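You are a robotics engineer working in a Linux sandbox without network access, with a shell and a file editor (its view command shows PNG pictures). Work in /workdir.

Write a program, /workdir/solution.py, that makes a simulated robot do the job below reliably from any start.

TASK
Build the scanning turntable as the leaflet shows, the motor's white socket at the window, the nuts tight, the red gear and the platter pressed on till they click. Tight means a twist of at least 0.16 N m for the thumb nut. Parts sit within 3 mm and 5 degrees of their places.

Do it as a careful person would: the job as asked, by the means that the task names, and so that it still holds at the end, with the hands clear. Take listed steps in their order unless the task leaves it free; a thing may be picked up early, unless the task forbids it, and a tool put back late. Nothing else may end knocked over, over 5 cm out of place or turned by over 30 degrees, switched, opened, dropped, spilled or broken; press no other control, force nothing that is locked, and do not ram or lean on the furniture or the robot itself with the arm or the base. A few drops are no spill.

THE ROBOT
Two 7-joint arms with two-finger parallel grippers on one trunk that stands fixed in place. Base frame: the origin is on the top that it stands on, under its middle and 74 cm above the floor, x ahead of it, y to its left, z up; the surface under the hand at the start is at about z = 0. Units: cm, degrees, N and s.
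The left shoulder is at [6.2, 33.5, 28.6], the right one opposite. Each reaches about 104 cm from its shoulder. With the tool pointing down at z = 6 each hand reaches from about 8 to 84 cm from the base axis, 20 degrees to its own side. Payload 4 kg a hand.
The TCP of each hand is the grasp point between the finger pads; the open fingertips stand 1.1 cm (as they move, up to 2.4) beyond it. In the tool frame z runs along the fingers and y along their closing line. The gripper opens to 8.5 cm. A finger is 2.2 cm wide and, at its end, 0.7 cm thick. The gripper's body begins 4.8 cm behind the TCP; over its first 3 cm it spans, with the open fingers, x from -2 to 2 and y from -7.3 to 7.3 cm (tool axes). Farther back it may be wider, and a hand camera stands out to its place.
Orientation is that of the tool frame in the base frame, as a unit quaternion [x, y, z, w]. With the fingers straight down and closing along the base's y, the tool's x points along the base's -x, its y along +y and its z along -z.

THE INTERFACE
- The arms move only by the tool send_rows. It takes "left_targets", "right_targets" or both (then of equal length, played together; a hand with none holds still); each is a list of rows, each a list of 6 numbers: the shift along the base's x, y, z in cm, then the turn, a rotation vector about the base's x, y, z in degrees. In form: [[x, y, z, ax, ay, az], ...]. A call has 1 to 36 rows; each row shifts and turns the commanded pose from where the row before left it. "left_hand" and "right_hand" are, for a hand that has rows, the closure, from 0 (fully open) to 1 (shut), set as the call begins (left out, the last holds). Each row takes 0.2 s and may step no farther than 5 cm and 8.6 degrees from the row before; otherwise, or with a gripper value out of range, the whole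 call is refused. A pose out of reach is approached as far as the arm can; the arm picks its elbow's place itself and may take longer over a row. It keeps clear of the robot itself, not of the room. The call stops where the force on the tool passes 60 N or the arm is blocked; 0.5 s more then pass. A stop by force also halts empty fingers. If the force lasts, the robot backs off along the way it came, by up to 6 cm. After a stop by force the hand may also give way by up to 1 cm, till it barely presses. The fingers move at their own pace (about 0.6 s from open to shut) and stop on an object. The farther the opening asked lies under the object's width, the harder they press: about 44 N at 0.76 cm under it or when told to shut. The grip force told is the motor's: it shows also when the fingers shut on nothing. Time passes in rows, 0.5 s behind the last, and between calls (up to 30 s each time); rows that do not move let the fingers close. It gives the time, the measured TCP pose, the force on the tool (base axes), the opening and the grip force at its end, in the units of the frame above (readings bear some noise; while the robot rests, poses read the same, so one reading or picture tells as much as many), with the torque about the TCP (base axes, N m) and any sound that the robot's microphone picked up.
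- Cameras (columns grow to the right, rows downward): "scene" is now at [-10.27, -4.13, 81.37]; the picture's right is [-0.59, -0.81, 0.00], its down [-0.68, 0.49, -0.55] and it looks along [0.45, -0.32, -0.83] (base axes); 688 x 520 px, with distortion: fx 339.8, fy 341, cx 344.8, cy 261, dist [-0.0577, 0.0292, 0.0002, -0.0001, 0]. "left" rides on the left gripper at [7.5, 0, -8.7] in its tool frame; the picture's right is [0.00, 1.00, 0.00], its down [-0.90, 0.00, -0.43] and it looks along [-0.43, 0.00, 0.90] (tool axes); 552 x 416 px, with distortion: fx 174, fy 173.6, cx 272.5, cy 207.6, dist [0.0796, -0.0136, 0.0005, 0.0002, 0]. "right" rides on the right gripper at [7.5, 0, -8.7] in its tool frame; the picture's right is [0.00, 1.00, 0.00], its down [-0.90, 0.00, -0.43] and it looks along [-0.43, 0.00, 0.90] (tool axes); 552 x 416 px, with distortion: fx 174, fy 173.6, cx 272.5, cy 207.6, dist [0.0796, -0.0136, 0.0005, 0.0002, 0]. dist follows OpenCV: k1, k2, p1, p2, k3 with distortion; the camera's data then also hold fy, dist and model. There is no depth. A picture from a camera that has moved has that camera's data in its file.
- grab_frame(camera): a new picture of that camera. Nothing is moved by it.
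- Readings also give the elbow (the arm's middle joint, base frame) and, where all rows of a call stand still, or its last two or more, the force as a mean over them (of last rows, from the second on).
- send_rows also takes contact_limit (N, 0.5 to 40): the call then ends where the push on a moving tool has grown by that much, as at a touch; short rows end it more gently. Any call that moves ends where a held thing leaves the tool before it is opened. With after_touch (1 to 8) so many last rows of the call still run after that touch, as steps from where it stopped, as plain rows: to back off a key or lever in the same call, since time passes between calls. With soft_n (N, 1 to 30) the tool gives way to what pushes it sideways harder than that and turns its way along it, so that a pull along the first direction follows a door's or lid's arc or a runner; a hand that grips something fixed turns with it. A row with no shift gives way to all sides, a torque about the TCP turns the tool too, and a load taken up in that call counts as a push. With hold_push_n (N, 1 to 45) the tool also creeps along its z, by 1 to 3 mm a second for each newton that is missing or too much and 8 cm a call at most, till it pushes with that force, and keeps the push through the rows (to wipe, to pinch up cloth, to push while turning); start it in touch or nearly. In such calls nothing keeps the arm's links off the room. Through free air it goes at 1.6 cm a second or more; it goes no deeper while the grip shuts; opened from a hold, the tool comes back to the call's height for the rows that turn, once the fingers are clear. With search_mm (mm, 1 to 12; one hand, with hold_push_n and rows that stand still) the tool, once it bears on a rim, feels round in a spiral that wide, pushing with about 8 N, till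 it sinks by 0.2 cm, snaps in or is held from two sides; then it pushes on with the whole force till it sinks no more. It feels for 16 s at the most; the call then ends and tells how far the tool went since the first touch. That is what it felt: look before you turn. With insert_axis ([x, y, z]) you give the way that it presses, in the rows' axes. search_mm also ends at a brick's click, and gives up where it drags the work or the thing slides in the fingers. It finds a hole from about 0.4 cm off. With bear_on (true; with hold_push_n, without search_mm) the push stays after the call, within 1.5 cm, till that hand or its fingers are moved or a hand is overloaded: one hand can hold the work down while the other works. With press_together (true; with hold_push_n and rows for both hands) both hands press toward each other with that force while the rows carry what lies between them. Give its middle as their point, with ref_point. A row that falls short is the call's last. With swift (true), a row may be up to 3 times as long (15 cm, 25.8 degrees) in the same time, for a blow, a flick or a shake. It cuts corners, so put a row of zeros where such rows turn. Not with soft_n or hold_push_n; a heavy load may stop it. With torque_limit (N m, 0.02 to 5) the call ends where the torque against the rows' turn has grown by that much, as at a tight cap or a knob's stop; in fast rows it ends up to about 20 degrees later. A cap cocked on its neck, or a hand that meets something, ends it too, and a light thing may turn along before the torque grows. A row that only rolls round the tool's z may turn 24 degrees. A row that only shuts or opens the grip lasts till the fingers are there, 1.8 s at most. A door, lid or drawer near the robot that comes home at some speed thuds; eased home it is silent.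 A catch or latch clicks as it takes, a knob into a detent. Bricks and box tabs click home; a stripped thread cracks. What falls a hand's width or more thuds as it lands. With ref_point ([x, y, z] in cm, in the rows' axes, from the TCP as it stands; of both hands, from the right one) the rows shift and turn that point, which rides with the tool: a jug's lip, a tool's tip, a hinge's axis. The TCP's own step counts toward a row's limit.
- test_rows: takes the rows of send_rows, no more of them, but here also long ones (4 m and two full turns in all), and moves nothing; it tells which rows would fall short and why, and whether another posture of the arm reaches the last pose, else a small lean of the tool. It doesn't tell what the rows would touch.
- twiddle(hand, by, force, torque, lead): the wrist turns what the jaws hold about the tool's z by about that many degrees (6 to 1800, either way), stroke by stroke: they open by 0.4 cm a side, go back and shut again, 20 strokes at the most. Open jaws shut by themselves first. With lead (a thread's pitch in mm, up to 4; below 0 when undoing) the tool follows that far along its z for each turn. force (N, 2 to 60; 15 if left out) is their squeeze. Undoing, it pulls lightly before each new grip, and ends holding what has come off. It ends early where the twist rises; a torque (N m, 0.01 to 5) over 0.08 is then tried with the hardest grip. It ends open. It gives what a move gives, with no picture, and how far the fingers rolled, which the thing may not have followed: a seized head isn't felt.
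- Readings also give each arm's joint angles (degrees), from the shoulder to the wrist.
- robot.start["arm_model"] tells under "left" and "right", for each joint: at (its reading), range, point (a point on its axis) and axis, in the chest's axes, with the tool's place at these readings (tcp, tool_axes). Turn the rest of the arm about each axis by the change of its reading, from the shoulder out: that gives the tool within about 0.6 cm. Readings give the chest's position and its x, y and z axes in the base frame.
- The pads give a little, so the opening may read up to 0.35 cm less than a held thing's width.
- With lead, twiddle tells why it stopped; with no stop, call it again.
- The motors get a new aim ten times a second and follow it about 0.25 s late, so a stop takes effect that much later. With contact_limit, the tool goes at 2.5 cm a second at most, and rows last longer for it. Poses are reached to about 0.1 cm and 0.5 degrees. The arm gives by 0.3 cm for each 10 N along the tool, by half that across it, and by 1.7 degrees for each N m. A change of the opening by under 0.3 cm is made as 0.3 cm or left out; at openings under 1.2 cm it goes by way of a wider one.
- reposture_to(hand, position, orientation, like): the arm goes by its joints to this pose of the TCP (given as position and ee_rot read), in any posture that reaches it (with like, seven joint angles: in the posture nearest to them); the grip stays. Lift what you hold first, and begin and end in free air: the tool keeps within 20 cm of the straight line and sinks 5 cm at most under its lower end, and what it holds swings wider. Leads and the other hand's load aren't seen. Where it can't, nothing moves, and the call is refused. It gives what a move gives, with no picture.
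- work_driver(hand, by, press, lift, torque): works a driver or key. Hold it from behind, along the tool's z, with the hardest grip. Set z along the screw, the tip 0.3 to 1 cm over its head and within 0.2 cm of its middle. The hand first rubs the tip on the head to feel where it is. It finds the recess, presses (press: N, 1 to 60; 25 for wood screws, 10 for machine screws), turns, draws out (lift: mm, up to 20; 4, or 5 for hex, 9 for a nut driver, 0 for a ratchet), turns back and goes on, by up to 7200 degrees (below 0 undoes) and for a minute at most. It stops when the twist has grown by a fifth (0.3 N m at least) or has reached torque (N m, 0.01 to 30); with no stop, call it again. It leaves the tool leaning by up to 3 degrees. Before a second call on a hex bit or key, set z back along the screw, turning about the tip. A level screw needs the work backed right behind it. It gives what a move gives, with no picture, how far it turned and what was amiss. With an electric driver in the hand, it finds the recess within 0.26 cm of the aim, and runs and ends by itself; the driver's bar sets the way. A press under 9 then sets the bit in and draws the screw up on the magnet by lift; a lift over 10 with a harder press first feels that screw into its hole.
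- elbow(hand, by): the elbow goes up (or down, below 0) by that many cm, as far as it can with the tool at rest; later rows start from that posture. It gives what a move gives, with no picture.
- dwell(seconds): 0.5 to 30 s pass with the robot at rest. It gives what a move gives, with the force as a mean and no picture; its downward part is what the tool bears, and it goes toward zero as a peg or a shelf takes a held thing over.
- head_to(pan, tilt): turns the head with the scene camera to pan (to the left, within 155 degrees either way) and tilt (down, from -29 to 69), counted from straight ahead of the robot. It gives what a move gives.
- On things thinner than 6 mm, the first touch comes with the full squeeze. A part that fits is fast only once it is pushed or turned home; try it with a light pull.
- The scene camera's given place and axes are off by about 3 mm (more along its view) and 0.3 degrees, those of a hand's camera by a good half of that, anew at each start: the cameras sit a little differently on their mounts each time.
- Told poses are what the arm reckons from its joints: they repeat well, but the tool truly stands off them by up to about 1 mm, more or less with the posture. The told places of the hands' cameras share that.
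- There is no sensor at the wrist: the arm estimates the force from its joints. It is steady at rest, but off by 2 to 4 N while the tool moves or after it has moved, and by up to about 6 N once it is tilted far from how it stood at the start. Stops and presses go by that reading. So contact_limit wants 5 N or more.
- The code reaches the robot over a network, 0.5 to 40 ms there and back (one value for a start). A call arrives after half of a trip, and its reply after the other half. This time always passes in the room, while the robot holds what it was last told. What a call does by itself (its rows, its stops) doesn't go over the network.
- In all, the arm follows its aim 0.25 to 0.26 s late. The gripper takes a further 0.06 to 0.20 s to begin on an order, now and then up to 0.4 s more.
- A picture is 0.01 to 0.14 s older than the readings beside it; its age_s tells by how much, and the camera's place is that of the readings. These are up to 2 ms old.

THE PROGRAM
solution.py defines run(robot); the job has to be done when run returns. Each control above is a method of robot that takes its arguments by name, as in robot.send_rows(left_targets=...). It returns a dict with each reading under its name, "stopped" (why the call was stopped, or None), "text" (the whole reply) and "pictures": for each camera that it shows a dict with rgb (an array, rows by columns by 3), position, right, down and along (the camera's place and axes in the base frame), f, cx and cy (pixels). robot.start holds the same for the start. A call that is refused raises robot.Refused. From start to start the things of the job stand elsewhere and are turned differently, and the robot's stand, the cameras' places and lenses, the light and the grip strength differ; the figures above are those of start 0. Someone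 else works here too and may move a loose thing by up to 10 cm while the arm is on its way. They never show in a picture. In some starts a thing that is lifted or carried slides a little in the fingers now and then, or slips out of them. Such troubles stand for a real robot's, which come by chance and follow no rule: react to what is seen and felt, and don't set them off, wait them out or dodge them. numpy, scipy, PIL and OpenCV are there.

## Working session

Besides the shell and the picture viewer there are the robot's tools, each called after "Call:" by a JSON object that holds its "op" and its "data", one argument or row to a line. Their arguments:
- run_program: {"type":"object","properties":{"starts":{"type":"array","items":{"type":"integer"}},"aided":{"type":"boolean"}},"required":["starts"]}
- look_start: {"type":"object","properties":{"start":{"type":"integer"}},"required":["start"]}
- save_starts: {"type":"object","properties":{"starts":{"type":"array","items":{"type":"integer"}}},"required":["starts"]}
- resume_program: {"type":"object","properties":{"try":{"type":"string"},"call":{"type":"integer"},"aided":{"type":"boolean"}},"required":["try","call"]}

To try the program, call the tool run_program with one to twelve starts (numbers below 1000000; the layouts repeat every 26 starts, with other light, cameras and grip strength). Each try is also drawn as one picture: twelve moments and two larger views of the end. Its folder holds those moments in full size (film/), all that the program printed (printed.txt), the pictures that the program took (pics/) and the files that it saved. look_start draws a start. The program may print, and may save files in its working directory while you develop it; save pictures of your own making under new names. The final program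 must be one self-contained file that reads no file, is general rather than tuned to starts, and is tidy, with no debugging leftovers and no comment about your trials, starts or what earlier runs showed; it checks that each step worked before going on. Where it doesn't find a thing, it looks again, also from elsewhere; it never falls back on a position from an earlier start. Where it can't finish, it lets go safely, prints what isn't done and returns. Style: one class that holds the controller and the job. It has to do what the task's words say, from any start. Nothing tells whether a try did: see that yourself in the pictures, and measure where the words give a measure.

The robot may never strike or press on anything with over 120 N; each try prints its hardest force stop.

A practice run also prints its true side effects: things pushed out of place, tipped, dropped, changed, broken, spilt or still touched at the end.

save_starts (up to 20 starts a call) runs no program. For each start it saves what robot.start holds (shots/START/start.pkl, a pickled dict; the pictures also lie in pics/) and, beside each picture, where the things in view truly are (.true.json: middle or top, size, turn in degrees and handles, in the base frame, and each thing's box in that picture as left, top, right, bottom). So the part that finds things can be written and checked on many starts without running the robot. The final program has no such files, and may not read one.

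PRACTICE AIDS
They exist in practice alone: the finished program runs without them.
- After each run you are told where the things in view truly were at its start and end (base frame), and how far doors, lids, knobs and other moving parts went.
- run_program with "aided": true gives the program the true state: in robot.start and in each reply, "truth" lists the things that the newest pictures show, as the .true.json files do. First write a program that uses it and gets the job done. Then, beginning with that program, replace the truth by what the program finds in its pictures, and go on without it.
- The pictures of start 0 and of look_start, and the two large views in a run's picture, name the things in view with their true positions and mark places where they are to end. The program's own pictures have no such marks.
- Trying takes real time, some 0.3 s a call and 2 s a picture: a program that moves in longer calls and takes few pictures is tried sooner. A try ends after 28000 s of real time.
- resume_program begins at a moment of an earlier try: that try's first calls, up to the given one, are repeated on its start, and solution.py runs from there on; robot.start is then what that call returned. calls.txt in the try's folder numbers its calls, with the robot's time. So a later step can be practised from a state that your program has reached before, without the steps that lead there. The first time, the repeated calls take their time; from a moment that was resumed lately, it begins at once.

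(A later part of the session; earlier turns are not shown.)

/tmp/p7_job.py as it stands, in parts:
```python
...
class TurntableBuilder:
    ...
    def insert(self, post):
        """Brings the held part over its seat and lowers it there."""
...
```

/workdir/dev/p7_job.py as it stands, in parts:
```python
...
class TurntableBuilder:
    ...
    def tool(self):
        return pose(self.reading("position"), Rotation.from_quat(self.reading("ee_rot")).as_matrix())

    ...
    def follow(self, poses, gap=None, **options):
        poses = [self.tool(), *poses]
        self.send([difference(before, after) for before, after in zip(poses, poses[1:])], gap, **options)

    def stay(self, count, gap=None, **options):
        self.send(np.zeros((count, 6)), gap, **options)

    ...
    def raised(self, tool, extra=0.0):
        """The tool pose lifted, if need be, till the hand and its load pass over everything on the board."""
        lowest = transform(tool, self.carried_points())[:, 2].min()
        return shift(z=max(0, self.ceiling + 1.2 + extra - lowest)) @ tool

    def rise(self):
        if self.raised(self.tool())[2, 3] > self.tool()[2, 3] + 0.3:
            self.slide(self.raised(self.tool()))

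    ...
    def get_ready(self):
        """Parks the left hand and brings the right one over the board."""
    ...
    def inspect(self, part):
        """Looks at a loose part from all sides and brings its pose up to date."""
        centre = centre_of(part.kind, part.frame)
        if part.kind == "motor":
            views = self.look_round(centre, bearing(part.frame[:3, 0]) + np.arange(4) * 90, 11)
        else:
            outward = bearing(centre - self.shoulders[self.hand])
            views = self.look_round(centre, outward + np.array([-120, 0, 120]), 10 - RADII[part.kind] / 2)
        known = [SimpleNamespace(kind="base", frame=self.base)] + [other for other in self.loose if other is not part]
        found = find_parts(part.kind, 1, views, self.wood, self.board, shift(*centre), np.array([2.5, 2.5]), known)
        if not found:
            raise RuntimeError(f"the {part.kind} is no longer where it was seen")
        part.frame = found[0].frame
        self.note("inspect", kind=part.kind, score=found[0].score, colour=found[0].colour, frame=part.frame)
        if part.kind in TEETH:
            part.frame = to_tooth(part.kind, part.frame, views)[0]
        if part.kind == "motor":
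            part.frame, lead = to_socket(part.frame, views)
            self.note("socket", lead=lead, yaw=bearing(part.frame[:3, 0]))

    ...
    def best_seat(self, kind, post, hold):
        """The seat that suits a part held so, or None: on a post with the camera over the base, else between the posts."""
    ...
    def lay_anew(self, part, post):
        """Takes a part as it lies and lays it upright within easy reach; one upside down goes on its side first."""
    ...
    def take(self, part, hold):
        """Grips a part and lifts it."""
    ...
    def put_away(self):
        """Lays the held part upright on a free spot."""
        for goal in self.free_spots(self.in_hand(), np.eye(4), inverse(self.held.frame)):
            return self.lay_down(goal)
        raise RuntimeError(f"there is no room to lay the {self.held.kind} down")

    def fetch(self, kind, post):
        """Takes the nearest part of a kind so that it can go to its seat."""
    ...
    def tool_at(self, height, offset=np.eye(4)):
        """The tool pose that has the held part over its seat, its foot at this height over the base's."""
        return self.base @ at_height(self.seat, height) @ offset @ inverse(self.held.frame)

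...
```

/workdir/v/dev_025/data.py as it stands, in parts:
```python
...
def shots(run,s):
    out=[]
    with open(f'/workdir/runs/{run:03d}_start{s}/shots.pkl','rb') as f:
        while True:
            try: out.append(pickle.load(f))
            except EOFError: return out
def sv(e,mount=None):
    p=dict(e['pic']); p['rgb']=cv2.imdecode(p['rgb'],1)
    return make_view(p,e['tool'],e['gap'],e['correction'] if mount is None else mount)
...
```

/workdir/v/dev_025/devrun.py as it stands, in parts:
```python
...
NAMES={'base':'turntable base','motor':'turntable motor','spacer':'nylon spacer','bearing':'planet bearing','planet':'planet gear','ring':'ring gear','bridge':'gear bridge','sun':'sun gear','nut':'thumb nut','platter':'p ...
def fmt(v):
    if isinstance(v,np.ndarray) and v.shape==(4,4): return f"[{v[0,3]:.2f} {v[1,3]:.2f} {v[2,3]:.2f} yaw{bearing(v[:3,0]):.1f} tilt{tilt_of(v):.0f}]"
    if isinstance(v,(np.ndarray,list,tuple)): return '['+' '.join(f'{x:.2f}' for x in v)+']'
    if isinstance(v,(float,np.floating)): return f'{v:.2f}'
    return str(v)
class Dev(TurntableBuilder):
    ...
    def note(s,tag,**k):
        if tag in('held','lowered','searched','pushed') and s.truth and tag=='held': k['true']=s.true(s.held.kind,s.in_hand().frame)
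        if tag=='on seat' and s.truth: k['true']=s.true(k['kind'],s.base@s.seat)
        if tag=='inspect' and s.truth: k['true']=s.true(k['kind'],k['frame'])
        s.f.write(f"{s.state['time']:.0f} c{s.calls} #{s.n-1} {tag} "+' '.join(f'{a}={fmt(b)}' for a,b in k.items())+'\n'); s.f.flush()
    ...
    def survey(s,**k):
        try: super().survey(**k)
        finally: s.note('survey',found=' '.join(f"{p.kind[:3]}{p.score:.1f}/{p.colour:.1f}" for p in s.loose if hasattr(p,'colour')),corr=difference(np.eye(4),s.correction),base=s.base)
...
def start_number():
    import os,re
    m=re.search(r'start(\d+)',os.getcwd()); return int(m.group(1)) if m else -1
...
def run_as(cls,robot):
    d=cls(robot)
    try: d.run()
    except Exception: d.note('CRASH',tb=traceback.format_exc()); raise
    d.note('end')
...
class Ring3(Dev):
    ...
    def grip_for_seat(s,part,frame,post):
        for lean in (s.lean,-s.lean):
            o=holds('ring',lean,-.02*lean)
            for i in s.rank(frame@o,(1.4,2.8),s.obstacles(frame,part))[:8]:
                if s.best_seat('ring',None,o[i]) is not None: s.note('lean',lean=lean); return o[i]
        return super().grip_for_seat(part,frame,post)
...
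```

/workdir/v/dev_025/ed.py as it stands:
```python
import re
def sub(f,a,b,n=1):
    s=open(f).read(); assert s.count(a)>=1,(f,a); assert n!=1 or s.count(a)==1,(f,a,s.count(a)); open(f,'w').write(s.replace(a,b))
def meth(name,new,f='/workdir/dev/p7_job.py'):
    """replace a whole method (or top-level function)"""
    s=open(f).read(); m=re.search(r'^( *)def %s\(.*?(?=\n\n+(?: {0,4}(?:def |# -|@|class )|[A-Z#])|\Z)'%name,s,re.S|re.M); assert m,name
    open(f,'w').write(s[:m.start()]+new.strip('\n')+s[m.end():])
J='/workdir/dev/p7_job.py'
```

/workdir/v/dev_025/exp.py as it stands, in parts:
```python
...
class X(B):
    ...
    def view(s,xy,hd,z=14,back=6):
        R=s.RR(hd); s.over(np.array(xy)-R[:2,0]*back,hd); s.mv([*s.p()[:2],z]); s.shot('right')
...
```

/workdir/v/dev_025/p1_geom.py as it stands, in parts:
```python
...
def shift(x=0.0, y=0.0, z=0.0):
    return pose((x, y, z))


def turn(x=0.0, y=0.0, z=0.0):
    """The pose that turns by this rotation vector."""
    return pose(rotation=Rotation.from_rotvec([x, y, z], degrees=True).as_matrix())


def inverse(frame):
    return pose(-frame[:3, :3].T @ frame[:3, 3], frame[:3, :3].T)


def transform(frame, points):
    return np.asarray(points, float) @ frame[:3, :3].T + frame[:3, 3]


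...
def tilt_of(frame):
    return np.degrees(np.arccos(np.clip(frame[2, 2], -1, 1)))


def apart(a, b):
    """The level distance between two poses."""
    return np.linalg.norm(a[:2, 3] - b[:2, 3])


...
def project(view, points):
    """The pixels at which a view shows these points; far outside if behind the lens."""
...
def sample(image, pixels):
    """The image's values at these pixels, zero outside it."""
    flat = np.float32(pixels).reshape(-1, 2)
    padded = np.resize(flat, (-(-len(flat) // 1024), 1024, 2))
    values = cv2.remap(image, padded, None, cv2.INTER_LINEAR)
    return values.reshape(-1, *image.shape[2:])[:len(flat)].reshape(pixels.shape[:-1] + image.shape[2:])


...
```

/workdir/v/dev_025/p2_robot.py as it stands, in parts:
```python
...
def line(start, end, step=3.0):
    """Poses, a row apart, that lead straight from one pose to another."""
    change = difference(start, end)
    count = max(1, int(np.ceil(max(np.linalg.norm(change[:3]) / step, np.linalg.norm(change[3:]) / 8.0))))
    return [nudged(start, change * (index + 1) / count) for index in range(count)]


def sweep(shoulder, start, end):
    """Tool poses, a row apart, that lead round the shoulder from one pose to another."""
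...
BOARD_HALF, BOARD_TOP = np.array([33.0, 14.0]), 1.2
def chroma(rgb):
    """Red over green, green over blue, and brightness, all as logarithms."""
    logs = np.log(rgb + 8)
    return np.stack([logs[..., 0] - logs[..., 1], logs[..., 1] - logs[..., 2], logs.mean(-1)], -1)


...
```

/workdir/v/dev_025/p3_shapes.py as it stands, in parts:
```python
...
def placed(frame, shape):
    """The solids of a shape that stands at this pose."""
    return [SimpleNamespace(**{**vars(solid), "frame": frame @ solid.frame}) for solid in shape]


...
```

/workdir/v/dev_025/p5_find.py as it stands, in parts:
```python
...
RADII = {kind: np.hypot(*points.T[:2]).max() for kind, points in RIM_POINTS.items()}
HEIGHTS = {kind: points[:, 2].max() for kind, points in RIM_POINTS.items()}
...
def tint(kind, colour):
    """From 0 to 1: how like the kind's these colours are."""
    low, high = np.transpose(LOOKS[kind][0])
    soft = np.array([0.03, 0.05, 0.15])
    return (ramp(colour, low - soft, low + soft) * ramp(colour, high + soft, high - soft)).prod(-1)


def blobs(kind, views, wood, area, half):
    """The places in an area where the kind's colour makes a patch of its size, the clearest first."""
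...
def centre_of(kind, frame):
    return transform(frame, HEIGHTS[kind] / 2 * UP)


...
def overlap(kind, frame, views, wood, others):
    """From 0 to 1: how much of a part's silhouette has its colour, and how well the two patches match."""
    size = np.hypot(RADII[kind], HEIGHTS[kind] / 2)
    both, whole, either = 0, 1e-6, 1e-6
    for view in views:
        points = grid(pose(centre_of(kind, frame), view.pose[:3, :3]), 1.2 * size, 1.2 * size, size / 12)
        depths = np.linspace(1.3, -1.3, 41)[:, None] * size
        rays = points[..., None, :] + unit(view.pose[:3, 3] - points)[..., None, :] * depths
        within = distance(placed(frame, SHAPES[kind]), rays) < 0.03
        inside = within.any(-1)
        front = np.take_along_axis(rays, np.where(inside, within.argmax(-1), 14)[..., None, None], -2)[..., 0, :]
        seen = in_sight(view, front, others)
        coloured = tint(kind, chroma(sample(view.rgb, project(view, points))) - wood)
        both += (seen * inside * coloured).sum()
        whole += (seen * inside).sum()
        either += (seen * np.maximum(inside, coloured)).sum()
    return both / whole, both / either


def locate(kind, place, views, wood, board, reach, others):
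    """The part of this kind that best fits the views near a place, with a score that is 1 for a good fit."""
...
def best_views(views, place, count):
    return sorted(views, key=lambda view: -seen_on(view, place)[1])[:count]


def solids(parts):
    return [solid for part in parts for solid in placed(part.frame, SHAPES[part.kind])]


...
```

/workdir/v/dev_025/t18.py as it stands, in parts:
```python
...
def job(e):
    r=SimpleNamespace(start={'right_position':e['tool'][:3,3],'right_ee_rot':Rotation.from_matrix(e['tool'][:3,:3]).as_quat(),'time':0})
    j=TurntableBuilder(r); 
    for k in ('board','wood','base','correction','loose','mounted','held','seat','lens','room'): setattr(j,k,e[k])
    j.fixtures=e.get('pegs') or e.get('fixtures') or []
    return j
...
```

View /workdir/tmp.png

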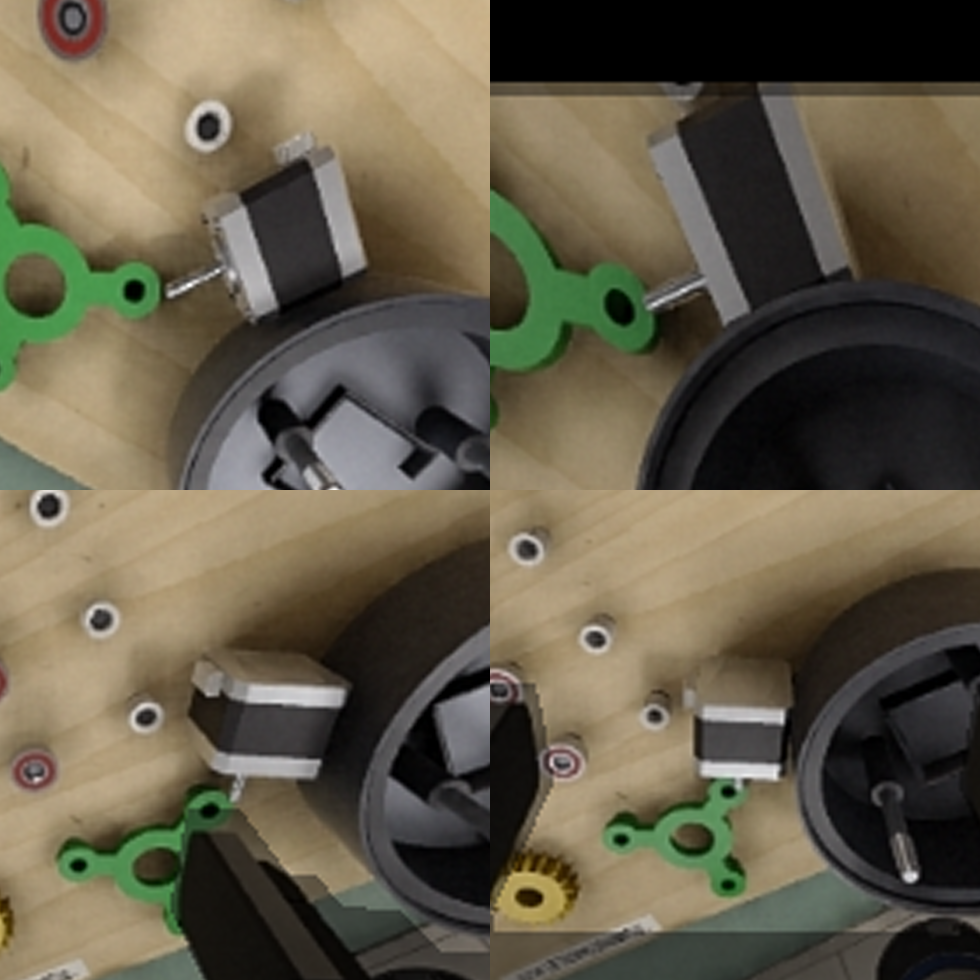

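```bash
cd /workdir/runs; for f in $(grep -l "slipped" 02[025]_start*/notes.txt); do echo "== $f $(grep -m1 -o 'base=\[[^]]*\]' $f)"; grep -B12 "slipped" $f | grep -E " grip |EVENT|slipped" | tail -3 | sed -E 's/; the commanded pose is now the measured one//; s/control=send_rows stopped=stopped//' | cut -c1-190; done
```

```text
== 020_start110/notes.txt base=[44.97 -17.07 1.20 yaw0.1 tilt0]
788 c629 #145 grip kind=ring gap=0.36 off=[0.08 0.06 0.14]
789 c630 #145 EVENT  in row 4 (right hand): the held thing left the tool heard=None tool=[29.63 -22.92 15.02 yaw-43.8 tilt180] force=[1.80 -0.50 -0.40]
789 c630 #145 TROUBLE what=the ring slipped out of the fingers
== 020_start112/notes.txt base=[44.83 -11.53 1.20 yaw-174.6 tilt0]
718 c587 #137 grip kind=ring gap=0.35 off=[0.00 0.03 0.16]
720 c588 #137 EVENT  in row 4 (right hand): the held thing left the tool heard=None tool=[74.33 -33.98 15.09 yaw1.8 tilt180] force=[0.80 -0.60 0.40]
720 c588 #137 TROUBLE what=the ring slipped out of the fingers
== 020_start116/notes.txt base=[36.86 -6.49 1.20 yaw136.8 tilt0]
662 c524 #124 grip kind=ring gap=0.36 off=[-0.03 0.04 0.12]
666 c526 #124 EVENT  in row 10 (right hand): the held thing left the tool heard=None tool=[30.16 -10.25 17.01 yaw30.3 tilt179] force=[1.00 -1.00 -1.00]
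666 c526 #124 TROUBLE what=the ring slipped out of the fingers
== 020_start118/notes.txt base=[44.93 -17.09 1.20 yaw-0.2 tilt0]
392 c287 #79 grip kind=bearing gap=2.16 off=[-0.06 -0.13 0.00]
398 c291 #80 EVENT  in row 5 (right hand): the held thing left the tool heard=thud tool=[49.21 -21.34 14.68 yaw-44.8 tilt180] force=[-0.70 1.40 -0.50]
398 c291 #80 TROUBLE what=the bearing slipped out of the fingers
== 022_start150/notes.txt base=[36.90 -5.71 1.20 yaw135.3 tilt0]
695 c587 #140 grip kind=nut gap=2.43 off=[-0.06 0.08 0.02]
696 c588 #140 EVENT  in row 4 (right hand): the held thing left the tool heard=None tool=[50.35 -0.72 13.91 yaw44.8 tilt180] force=[0.80 0.30 -1.20]
696 c588 #140 TROUBLE what=the nut slipped out of the fingers
== 022_start155/notes.txt base=[45.05 -17.06 1.20 yaw0.0 tilt0]
104 c50 #18 grip kind=motor gap=4.20 off=[0.07 -0.05 -0.04]
105 c51 #18 EVENT  in row 4 (right hand): the held thing left the tool heard=None tool=[31.63 -29.00 15.62 yaw-0.2 tilt180] force=[-0.20 -0.20 -0.60]
105 c51 #18 TROUBLE what=the motor slipped out of the fingers
== 025_start162/notes.txt base=[44.94 -17.11 1.20 yaw-0.3 tilt0]
1004 c681 #138 grip kind=nut gap=2.40 off=[0.07 -0.01 -0.02]
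1008 c683 #138 EVENT  in row 9 (right hand): the held thing left the tool heard=thud tool=[41.04 -24.87 15.68 yaw-26.5 tilt176] force=[-0.60 0.10 -0.30]
1008 c683 #138 TROUBLE what=the nut slipped out of the fingers
== 025_start175/notes.txt base=[45.43 -12.67 1.20 yaw-91.1 tilt0]
108 c50 #18 grip kind=motor gap=4.20 off=[0.08 -0.05 -0.03]
111 c52 #18 EVENT  in row 4 (right hand): the held thing left the tool heard=thud tool=[48.77 -26.46 16.19 yaw-15.1 tilt180] force=[-1.20 -1.40 -0.30]
111 c52 #18 TROUBLE what=the motor slipped out of the fingers
== 025_start180/notes.txt base=[45.12 -17.16 1.20 yaw-0.0 tilt0]
986 c659 #134 grip kind=nut gap=2.40 off=[0.02 0.00 -0.02]
988 c660 #134 EVENT  in row 4 (right hand): the held thing left the tool heard=None tool=[51.16 -30.16 14.85 yaw-14.9 tilt180] force=[0.70 -1.10 -1.40]
988 c660 #134 TROUBLE what=the nut slipped out of the fingers
```

```bash
cd /workdir/runs; grep -h -E " gauge " 025_start*/notes.txt | awk '{print $5,$6}' | sed 's/kind=//; s/slid=//' | awk '{a[$1]=a[$1]" "$2} END{for(k in a) print k, a[k]}'; grep -E " searched | ease " 025_start*/notes.txt | cut -c5-200; grep -h " lowered kind=ring" 025_start*/notes.txt | cut -d' ' -f6 | tr '\n' ' '; grep -c rocked 025_start*/notes.txt | cut -d: -f2 | tr '\n' ' '; grep -h "kind=platter" 025_start*/notes.txt | grep -E "touch|on seat" | cut -c1-150 | head -24
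```

```text
nut  0.04 -0.05 -0.01 0.00 -0.01 -0.02 -0.02 -0.03 0.01 -0.01 0.02 -0.03 -0.06 -0.01 -0.02 -0.02 -0.04 -0.03 0.04 -0.04 0.10 0.12 0.01 -0.01 -0.01 0.02 -0.02 -0.02 0.00 -0.01 -0.14 0.01 0.17
bearing  -0.32 -0.04 -0.03 -0.01 -0.01 -0.02 -0.15 -0.02 0.01 -0.29 -0.00 -0.27 0.03 -0.01 -0.23 -0.01 -0.01 0.06 -0.01 -0.06 -0.04 -0.01 0.03 -0.00 -0.01 -0.01 -0.11 -0.02 -0.05 -0.02 0.04 0.01 0.16
start157/notes.txt:184 c99 #28 searched foot=5.30 off=[0.15 0.07] text=None
start157/notes.txt:243 c146 #37 searched foot=4.62 off=[-0.42 -0.33] text=stopped in row 5 (right hand): it sank and bears again, or is held from two sides; the commanded pose is now the measured 
start157/notes.txt:533 c424 #88 searched foot=5.45 off=[0.10 -0.41] text=stopped in row 5 (right hand): it sank and bears again, or is held from two sides; the commanded pose is now the measured o
start157/notes.txt:759 c608 #134 searched foot=6.22 off=[-0.00 -0.06] text=stopped in row 5 (right hand): it sank and bears again, or is held from two sides; the commanded pose is now the measured
start158/notes.txt:626 c539 #114 ease angle=330 high=0.13
start161/notes.txt:563 c484 #104 searched foot=5.45 off=[0.04 -0.58] text=stopped in row 5 (right hand): it sank and bears again, or is held from two sides; the commanded pose is now the measured 
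start162/notes.txt:180 c99 #28 searched foot=5.44 off=[0.10 -0.06] text=None
start164/notes.txt:414 c316 #70 searched foot=8.36 off=[0.42 -0.75] text=None
start164/notes.txt:632 c516 #108 searched foot=5.61 off=[0.31 -0.39] text=stopped in row 5 (right hand): it sank and bears again, or is held from two sides; the commanded pose is now the measured 
start167/notes.txt:613 c520 #108 searched foot=5.56 off=[-0.05 -0.24] text=stopped in row 5 (right hand): it sank and bears again, or is held from two sides; the commanded pose is now the measured
start168/notes.txt:158 c98 #28 searched foot=5.32 off=[-0.08 0.02] text=stopped in row 5 (right hand): it sank and bears again, or is held from two sides; the commanded pose is now the measured on
start168/notes.txt:342 c266 #63 searched foot=8.36 off=[-0.37 -0.11] text=stopped in row 5 (right hand): it sank and bears again, or is held from two sides; the commanded pose is now the measured 
start168/notes.txt:564 c470 #100 searched foot=5.43 off=[0.09 -0.10] text=stopped in row 5 (right hand): it sank and bears again, or is held from two sides; the commanded pose is now the measured 
start168/notes.txt:609 c510 #108 searched foot=5.30 off=[-0.11 0.32] text=stopped in row 5 (right hand): it sank and bears again, or is held from two sides; the commanded pose is now the measured 
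start168/notes.txt:665 c556 #118 ease angle=330 high=0.10
start174/notes.txt:320 c260 #61 searched foot=8.38 off=[-0.64 0.30] text=stopped in row 5 (right hand): it sank and bears again, or is held from two sides; the commanded pose is now the measured o
start174/notes.txt:503 c425 #90 searched foot=5.43 off=[0.02 -0.37] text=stopped in row 5 (right hand): it sank and bears again, or is held from two sides; the commanded pose is now the measured o
start174/notes.txt:645 c546 #114 searched foot=5.50 off=[0.04 0.07] text=stopped in row 5 (right hand): it sank and bears again, or is held from two sides; the commanded pose is now the measured o
start180/notes.txt:189 c99 #28 searched foot=5.22 off=[0.01 -0.18] text=None
start180/notes.txt:313 c215 #53 searched foot=5.14 off=[-0.14 0.04] text=stopped in row 5 (right hand): it sank and bears again, or is held from two sides; the commanded pose is now the measured o
start180/notes.txt:622 c499 #104 searched foot=5.68 off=[0.01 0.04] text=stopped in row 5 (right hand): it sank and bears again, or is held from two sides; the commanded pose is now the measured o
foot=5.73 foot=5.75 foot=5.87 foot=5.79 foot=5.75 foot=5.80 foot=5.79 foot=5.93 foot=5.87 foot=5.92 foot=5.79 1 1 1 1 1 1 1 1 1 1 0 1 1480 c838 #166 touch kind=platter high=0.06 force=[0.60 1.50 -0.10]
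1492 c847 #168 on seat kind=platter score=1.23 colour=0.99 off=[0.01 -0.08 0.17 -0.19 0.07 0.00] true=None
1520 c845 #166 touch kind=platter high=0.07 force=[-0.90 0.50 3.00]
1534 c855 #168 on seat kind=platter score=1.28 colour=0.99 off=[-0.03 0.04 0.15 -0.36 0.29 0.00] true=None
1439 c823 #154 touch kind=platter high=0.06 force=[-2.30 -2.10 1.20]
1446 c830 #156 on seat kind=platter score=1.26 colour=0.98 off=[0.01 0.06 0.11 -0.53 -0.08 0.00] true=None
1386 c787 #152 touch kind=platter high=0.05 force=[-0.30 0.00 1.80]
1396 c795 #154 on seat kind=platter score=1.26 colour=0.99 off=[0.04 0.08 0.14 -0.70 -0.02 -0.00] true=None
1655 c930 #184 touch kind=platter high=0.04 force=[-1.70 0.30 1.50]
1666 c939 #186 on seat kind=platter score=1.21 colour=0.99 off=[-0.02 -0.02 0.19 -0.19 0.27 0.00] true=None
1530 c845 #160 touch kind=platter high=0.06 force=[-1.00 -0.60 2.20]
1539 c853 #162 on seat kind=platter score=1.30 colour=1.00 off=[0.02 0.08 0.12 0.03 0.51 -0.00] true=None
1441 c827 #156 touch kind=platter high=0.08 force=[-0.40 -0.50 1.70]
1450 c835 #158 on seat kind=platter score=1.26 colour=0.99 off=[-0.01 0.04 0.12 -0.23 -0.26 0.00] true=None
1471 c824 #158 touch kind=platter high=0.03 force=[-1.60 -0.50 3.20]
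1481 c832 #160 on seat kind=platter score=1.29 colour=0.99 off=[-0.02 0.05 0.19 -0.22 -0.03 -0.00] true=None
1546 c864 #160 touch kind=platter high=0.08 force=[0.10 0.40 2.40]
1556 c872 #162 on seat kind=platter score=1.20 colour=1.00 off=[0.03 0.02 0.13 -0.42 0.20 -0.00] true=None
1481 c853 #162 touch kind=platter high=0.06 force=[-0.60 -2.20 3.00]
1496 c863 #164 on seat kind=platter score=1.26 colour=0.98 off=[0.05 0.03 0.14 -0.49 -0.12 0.00] true=None
1524 c850 #168 touch kind=platter high=0.04 force=[0.90 0.90 -0.30]
1533 c858 #170 on seat kind=platter score=1.23 colour=0.99 off=[0.02 -0.02 0.19 -0.14 0.18 -0.00] true=None
```

```bash
cd /workdir/runs; for f in 025_start*/notes.txt; do grep -A4 "gauge kind=bearing" $f | grep -E "gauge|held|lowered" | awk -v f=$(echo $f | cut -c10-12) '/gauge/{g=$6} /held/{match($0,/moved=\[[^]]*\]/); m=substr($0,RSTART+6,16); match($0,/true=.*/); t=substr($0,RSTART+5,26); sc=$6} /lowered/{print f,g,sc,m,t,$6,$7,$8}'; done | awk '{split($2,a,"="); if (a[2]<-0.1||a[2]>0.1|| $0 ~ /foot=8.[5-9]/) print}'; echo; for f in 025_start*/notes.txt; do grep -A4 "gauge kind=nut" $f | grep -E "gauge|held|lowered" | awk -v f=$(echo $f | cut -c10-12) '/gauge/{g=$6} /held/{match($0,/moved=\[[^]]*\]/); m=substr($0,RSTART+6,16); match($0,/true=.*/); t=substr($0,RSTART+5,26); sc=$6} /lowered/{print f,g,sc,m,t,$6,$7,$8}'; done | awk '{split($2,a,"="); if (a[2]<-0.08||a[2]>0.08|| $0 ~ /foot=8.[5-9]/) print}'; grep -h "lowered kind=bearing" 025_start*/notes.txt | cut -d' ' -f6 | cut -c6- | tr '\n' ' '; echo; grep -h "lowered kind=nut" 025_start*/notes.txt | cut -d' ' -f6 | cut -c6- | tr '\n' ' '
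```

```text
156 slid=-0.32 score=1.02 [-0.01 -0.02 0.0 d[0.04 0.08 -0.02]tilt0yaw foot=8.51 off=[0.00 0.03]
157 slid=-0.01 score=0.98 [-0.04 -0.00 0.0 d[-0.07 -0.01 0.04]tilt0ya foot=8.52 off=[-0.03 -0.01]
157 slid=-0.02 score=1.00 [0.03 -0.08 0.00 d[-0.06 0.09 -0.12]tilt1ya foot=8.55 off=[0.08 0.03]
158 slid=-0.15 score=1.15 [-0.08 -0.06 -0. d[-0.12 0.03 0.06]tilt1yaw foot=8.36 off=[-0.02 0.00]
161 slid=-0.29 score=1.00 [0.12 0.05 -0.00 d[0.10 -0.02 -0.04]tilt0ya foot=8.44 off=[-0.01 -0.01]
161 slid=-0.27 score=1.00 [-0.04 0.08 0.00 d[0.01 -0.05 -0.03]tilt0ya foot=8.44 off=[0.05 0.05]
162 slid=-0.01 score=0.95 [-0.12 0.01 0.00 d[-0.05 0.00 -0.03]tilt0ya foot=8.52 off=[-0.10 0.02]
162 slid=-0.23 score=0.98 [-0.01 -0.07 0.0 d[-0.01 -0.03 -0.03]tilt0y foot=8.44 off=[0.08 -0.03]
164 slid=-0.01 score=0.88 [-0.01 0.10 -0.0 d[0.01 -0.00 -0.04]tilt0ya foot=8.55 off=[0.04 -0.03]
168 slid=-0.01 score=1.03 [-0.01 0.01 -0.0 d[0.17 0.06 0.06]tilt0yaw1 foot=8.55 off=[0.02 -0.03]
170 slid=-0.01 score=1.07 [0.02 0.07 0.00  d[0.06 -0.07 -0.05]tilt0ya foot=8.51 off=[0.02 -0.02]
170 slid=-0.11 score=1.14 [0.11 0.08 -0.00 d[0.14 -0.11 0.04]tilt0yaw foot=8.38 off=[0.00 -0.01]
174 slid=-0.02 score=1.13 [-0.05 -0.03 0.0 d[-0.04 -0.04 -0.04]tilt0y foot=8.56 off=[-0.00 0.05]
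180 slid=0.16 score=0.99 [-0.06 0.02 0.00 d[-0.19 0.09 0.05]tilt0yaw foot=8.53 off=[0.04 0.01]

167 slid=0.10 score=1.11 [-0.09 -0.00 0.0 d[-0.25 -6.52 -2.33]tilt0y foot=8.27 off=[-0.04 -0.01]
168 slid=0.12 score=1.12 [-0.10 0.04 0.00 d[13.25 16.65 -10.82]tilt2 foot=8.27 off=[-0.07 -0.10]
180 slid=-0.14 score=1.11 [0.06 -0.05 0.00 d[-0.01 -0.03 0.01]tilt0ya foot=8.31 off=[0.01 0.07]
180 slid=0.17 score=0.92 [-0.10 0.10 0.00 d[-0.01 0.02 -0.03]tilt1ya foot=8.31 off=[0.10 -0.01]
8.51 8.36 8.34 8.41 8.52 8.55 8.36 8.20 8.34 8.44 8.33 8.44 8.41 8.52 8.44 8.48 8.55 8.30 8.49 8.36 8.49 8.55 8.25 8.35 8.38 8.51 8.38 8.56 8.38 8.47 8.28 8.41 8.53 
8.31 8.30 8.30 8.30 8.32 8.26 8.30 8.29 8.29 8.31 8.26 8.29 8.31 8.28 8.32 8.29 8.30 8.31 8.28 8.28 8.27 8.27 8.31 8.30 8.27 8.30 8.32 8.31 8.28 8.31 8.31 8.28 8.31 
```

```bash
cd /workdir/dev; cat t18.py | head -30; cat > t33.py <<'E'
from data import *
from t18 import job
import time
S=shots(25,175); V=[sv(e) for e in S[19:29]]; e=S[29]; j=job(e)
print(RADII['motor'],HEIGHTS['motor'])
known=[SimpleNamespace(kind='base',frame=e['base'])]+e['loose']
for c,place in blobs('motor',V,e['wood'],e['board']@shift(y=-1),BOARD_HALF+(14,6.5))[:7]:
    near=[p for p in known if apart(p.frame,shift(*place))<RADII[p.kind]+RADII['motor']+4]
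    t=time.time(); p=locate('motor',place,best_views(V,place,3),e['wood'],e['board'],.8+RADII['motor']/8,solids(near)+placed(e['board'],SHAPES['board']))
    print(np.round(place,1),round(c,2),np.round(centre_of('motor',p.frame),1),round(tilt_of(p.frame)),round(p.score,2),round(p.match,2),round(time.time()-t,1))
E
python t33.py; sed -n '/^def hand_points/,/^def /p' p2_robot.py; sed -n '/^def to_socket/,$p' p5_find.py | head -30
```

```text
# on_seat offline on recorded views + ring re-lay planning from recorded states
from data import *
import devrun,time
def job(e):
    r=SimpleNamespace(start={'right_position':e['tool'][:3,3],'right_ee_rot':Rotation.from_matrix(e['tool'][:3,:3]).as_quat(),'time':0})
    j=TurntableBuilder(r); 
    for k in ('board','wood','base','correction','loose','mounted','held','seat','lens','room'): setattr(j,k,e[k])
    j.fixtures=e.get('pegs') or e.get('fixtures') or []
    return j
if __name__=='__main__':
  for s in (52,54,55,64,71,72):
    A=shots(17,s); out=[]
    for i,e in enumerate(A[:-1]):
        if e['who'][-3:]==['on_seat','look_round','look'] and A[i+1]['who']==e['who'] and A[i-1]['who']!=e['who']:
            j=job(e); j.held=None
            kind=next(k for k in SEATS for p in (range(3) if COUNTS[k]==3 else [None]) if (k,p) not in j.mounted)
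            j.look_round=lambda *a:[sv(e),sv(A[i+1])]; N={}; j.note=lambda t,**k:N.setdefault(t,k)
            t0=time.time()
            try: p=j.on_seat(kind); ok=p is not None and j.is_home(p)
            except RuntimeError as x: ok=str(x)
            o=N.get('on seat',{'score':0,'off':np.zeros(6)})
            if ok is not True or kind in('ring','platter','bridge') or N['base']['score']<.42 or o['score']<.75: print(s,i,kind,ok,'base',round(N['base']['score'],2),N['base']['moved'].round(2),'part',round(o['score'],2),o['off'].round(2),round(time.time()-t0,1))
2.7225340065045573 6.2
[  9.5 -33.    5. ] 0.41 [  9.7 -33.4   2. ] 92 0.37 0.58 6.8
[47.1 -0.6  5. ] 0.39 [47.2 -1.8  2.2] 89 0.33 0.37 2.9
[  6.3 -37.8   5. ] 0.38 [  6.7 -37.2   2.1] 90 0.55 0.52 1.6
[57.9 -0.2  5. ] 0.36 [58.1 -0.6  2.1] 90 0.16 0.35 1.6
[  5.1 -29.8   5. ] 0.35 [  3.8 -29.7   2. ] 92 0.67 0.54 1.6
[ 53.9 -18.2   5. ] 0.33 [ 54.5 -17.1   3.3] 89 0.71 0.3 4.4
[ 23.5 -12.2   5. ] 0.32 [ 22.5 -11.7   3.2] 92 0.53 0.57 1.7
def hand_points(gap):
    """Points all over the hand, with its camera and the wrist, in the tool frame."""
    *fingers, palm = finger_boxes(gap)
    body = [box_points(box, 2.0) for box in (palm, (5.5, 9.7, -1.8, 1.8, -12.5, -7.6))]
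    rings = [polar(radius, np.arange(0, 360, 30), z)
             for radius, z in ((4.2, -7), (4.2, -11), (7.5, -16), (5.5, -22), (6.5, -28), (6.5, -35))]
    return np.vstack([box_points(box, 0.8) for box in fingers] + body + rings)


def heading_of(tool):
def to_socket(frame, views):
    """The motor's pose turned by quarters till its socket is at its -y side, and the lead over the next best."""
    turns = [frame @ turn(z=yaw) for yaw in (0, 90, 180, 270)]
    scores = [socket_score(way, views) for way in turns]
    return turns[np.argmax(scores)], np.diff(np.sort(scores))[-1]
```

```bash
cd /workdir/dev; cat > e4.py <<'E'
from ed import *
F='/workdir/dev/p5_find.py'
sub(F,'''        coloured = tint(kind, chroma(sample(view.rgb, project(view, points))) - wood)
''','''        colour = chroma(sample(view.rgb, project(view, points))) - wood
        waist = inside & (abs(transform(inverse(frame), front)[..., 2] - 1.9) < 1) & (kind == "motor")  # it is black
        coloured = np.where(waist, tint("base", colour), tint(kind, colour))
''')
sub(J,'''        if part.kind == "motor":
            part.frame, lead''','''        if part.kind == "motor" and tilt_of(part.frame) < 45:
            part.frame, lead''')
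E
python e4.py; python t33.py; cat > t34.py <<'E'
from data import *
for s in (156,157,158,164,168,174):
    S=shots(25,s); V=[sv(e,S[14]['correction']) for e in S[0:10]]; e=S[14]
    m=[p for p in e['loose'] if p.kind=='motor'][0]; place=centre_of('motor',m.frame)
    p=locate('motor',place,best_views(V,place,3),e['wood'],e['board'],1.1,placed(e['board'],SHAPES['board']))
    print(s,round(m.score,2),round(m.match,2),'->',round(p.score,2),round(p.match,2),round(tilt_of(p.frame)))
E
python t34.py
```

```text
2.7225340065045573 6.2
[  9.5 -33.    5. ] 0.41 [  9.7 -33.4   2. ] 92 0.37 0.32 6.6
[47.1 -0.6  5. ] 0.39 [47.9 -1.9  2.2] 89 0.32 0.27 2.8
[  6.3 -37.8   5. ] 0.38 [  6.7 -37.2   2.1] 90 0.55 0.28 1.5
[57.9 -0.2  5. ] 0.36 [57.3  0.7  3.1] 0 0.11 0.28 1.6
[  5.1 -29.8   5. ] 0.35 [  3.8 -29.7   2. ] 92 0.67 0.27 1.6
[ 53.9 -18.2   5. ] 0.33 [ 54.5 -17.1   3.3] 89 0.71 0.61 4.2
[ 23.5 -12.2   5. ] 0.32 [ 22.5 -11.7   3.2] 92 0.53 0.28 1.7
156 1.06 0.76 -> 1.06 0.76 0
157 1.08 0.72 -> 1.09 0.73 0
158 1.2 0.76 -> 1.2 0.76 0
164 1.18 0.76 -> 1.18 0.76 0
168 1.06 0.78 -> 1.06 0.78 0
174 0.93 0.67 -> 0.93 0.7 0
```

```bash
cd /workdir/dev; cat >> devrun.py <<'E'
class DropTest(Dev):
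    KINDS=['motor','sun','bridge','ring','platter','planet','spacer','bearing','motor','sun','bridge','nut']
    def seats(s,kind,post):
        place=shift(*(POSTS[post] if post is not None else (0,0,0)))@shift(z=SEATS[kind].home)
        return np.array([place@turn(z=a) for a in np.arange(0,360,SEATS[kind].step)])
    def where(s,kind,known):
        seen={}
        for T in s.truths:
            for t in T or []:
                if NAMES[kind] in t['name'] and all(np.hypot(*(np.array(t['centre'])-centre_of(kind,p.frame))[:2])>1.2 for p in known): seen[tuple(t['centre'])]=t
        return ' '.join(f"at{fmt(t['centre'])}tilt{t['tilt']}z{fmt(t['foot_top_z'])}r{np.hypot(*(t['centre']-s.base[:3,3])[:2]):.1f}" for t in seen.values()) or 'unseen'
    def snapshot(s):
        x=super().snapshot(); s.truths=getattr(s,'truths',[])+[s.truth]; return x
    def fetch_dropped(s,kind,post,known):
        hidden=[p for p in s.loose if p.kind==kind and any(apart(p.frame,k.frame)<1.2 for k in known)]
        for p in hidden: p.kind=type('K',(str,),{'__eq__':lambda a,b:False,'__hash__':str.__hash__})(kind)
        try:
            parts=[p for p in s.loose if p.kind==kind]
        finally:
            for p in hidden: p.kind=kind
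        if not parts: raise RuntimeError('not found')
        part=parts[0]; s.sought.append(part)
        for _ in range(4):
            s.inspect(part); hold=s.grip_for_seat(part,part.frame,post)
            if hold is not None: return s.take(part,hold)
            part=s.lay_anew(part,post)
        raise RuntimeError('wont lie')
    def one(s,kind,rng):
        post=0 if COUNTS[kind]==3 else None
        s.fetch(kind,post); known=[p for p in s.loose if p.kind==kind]; width=GRIPS[kind][0]
        if rng.random()<.4: way=line(s.tool(),s.raised(s.tool())); k=max(len(way)-2,0); how='lift'
        else:
            s.rise(); s.seat=s.best_seat(kind,post,s.held.hold); way=sweep(s.shoulders['right'],s.tool(),s.raised(s.tool_at(12)))
            out=[i for i,w in enumerate(way) if apart(w@s.held.frame,s.base)>(9.5 if RADII[kind]<3 else 3)]
            k=rng.choice(out) if out else 0; way=way[:k+1]; k=max(k-1,0); how='way'
        if k: s.follow(way[:k])
        s.held=None; s.follow(way[k:],width+1.2); s.stay(3); s.seat=None; msgs=[]; at=None
        for attempt in (1,2,3):
            try:
                s.rise()
                if s.held: s.put_away()
                s.truths=[]; n0=s.n; s.survey(wide=attempt>2); at=at or s.where(kind,known)+f' shots{n0}'
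                s.fetch_dropped(kind,post,known); s.put_away(); s.note('DROP',kind=kind,how=how,at=at,res='OK',msgs=';'.join(msgs)); return True
            except (RuntimeError,s.robot.Refused) as e:
                msgs.append(str(e)); s.note('TROUBLE',what=str(e))
                if attempt==2 and msgs[0]==msgs[1] and at and 'unseen' not in at: break
        s.note('DROP',kind=kind,how=how,at=at,res='FAIL',msgs=';'.join(msgs)); return False
    def run(s):
        s.get_ready(); s.survey(); rng=np.random.default_rng(start_number()); dead=set()
        for kind in s.KINDS:
            if kind in dead: continue
            try:
                if not s.one(kind,rng): dead.add(kind)
            except (RuntimeError,s.robot.Refused) as e:
                s.note('SETUP',kind=kind,what=str(e))
                try:
                    s.rise()
                    if s.held: s.put_away()
                    s.survey()
                except RuntimeError: return
E
python - <<'E'
import re
s=open('/workdir/dev/devrun.py').read()
a=s.index("        hidden=[p for p in s.loose"); b=s.index("        if not parts: raise RuntimeError('not found')")
s=s[:a]+"        parts=[p for p in s.loose if p.kind==kind and all(apart(p.frame,k.frame)>1.2 for k in known)]\n"+s[b:]
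open('/workdir/dev/devrun.py','w').write(s)
E
cat > ../solution.py <<'E'
import sys; sys.path.insert(0,'/workdir/dev')
import devrun
def run(robot):
    devrun.run_as(devrun.DropTest,robot)
E
python -c "import devrun"; ls -d ../runs/025_start156/*; python - <<'E'
import os
print(open('/workdir/dev/devrun.py').read().count('start_number'))
E
```

```text
../runs/025_start156/calls.txt
../runs/025_start156/film
../runs/025_start156/film.png
../runs/025_start156/notes.txt
../runs/025_start156/pics
../runs/025_start156/printed.txt
../runs/025_start156/shots.pkl
../runs/025_start156/solution.py
../runs/025_start156/states.pkl
3
```

```bash
cd /workdir/dev; sed -i 's/rng=np.random.default_rng(start_number()); dead/rng=np.random.default_rng(int(abs(s.base[0,3])*1e4)); dead/' devrun.py; python -c "import devrun"
```

```text
(no output)
```

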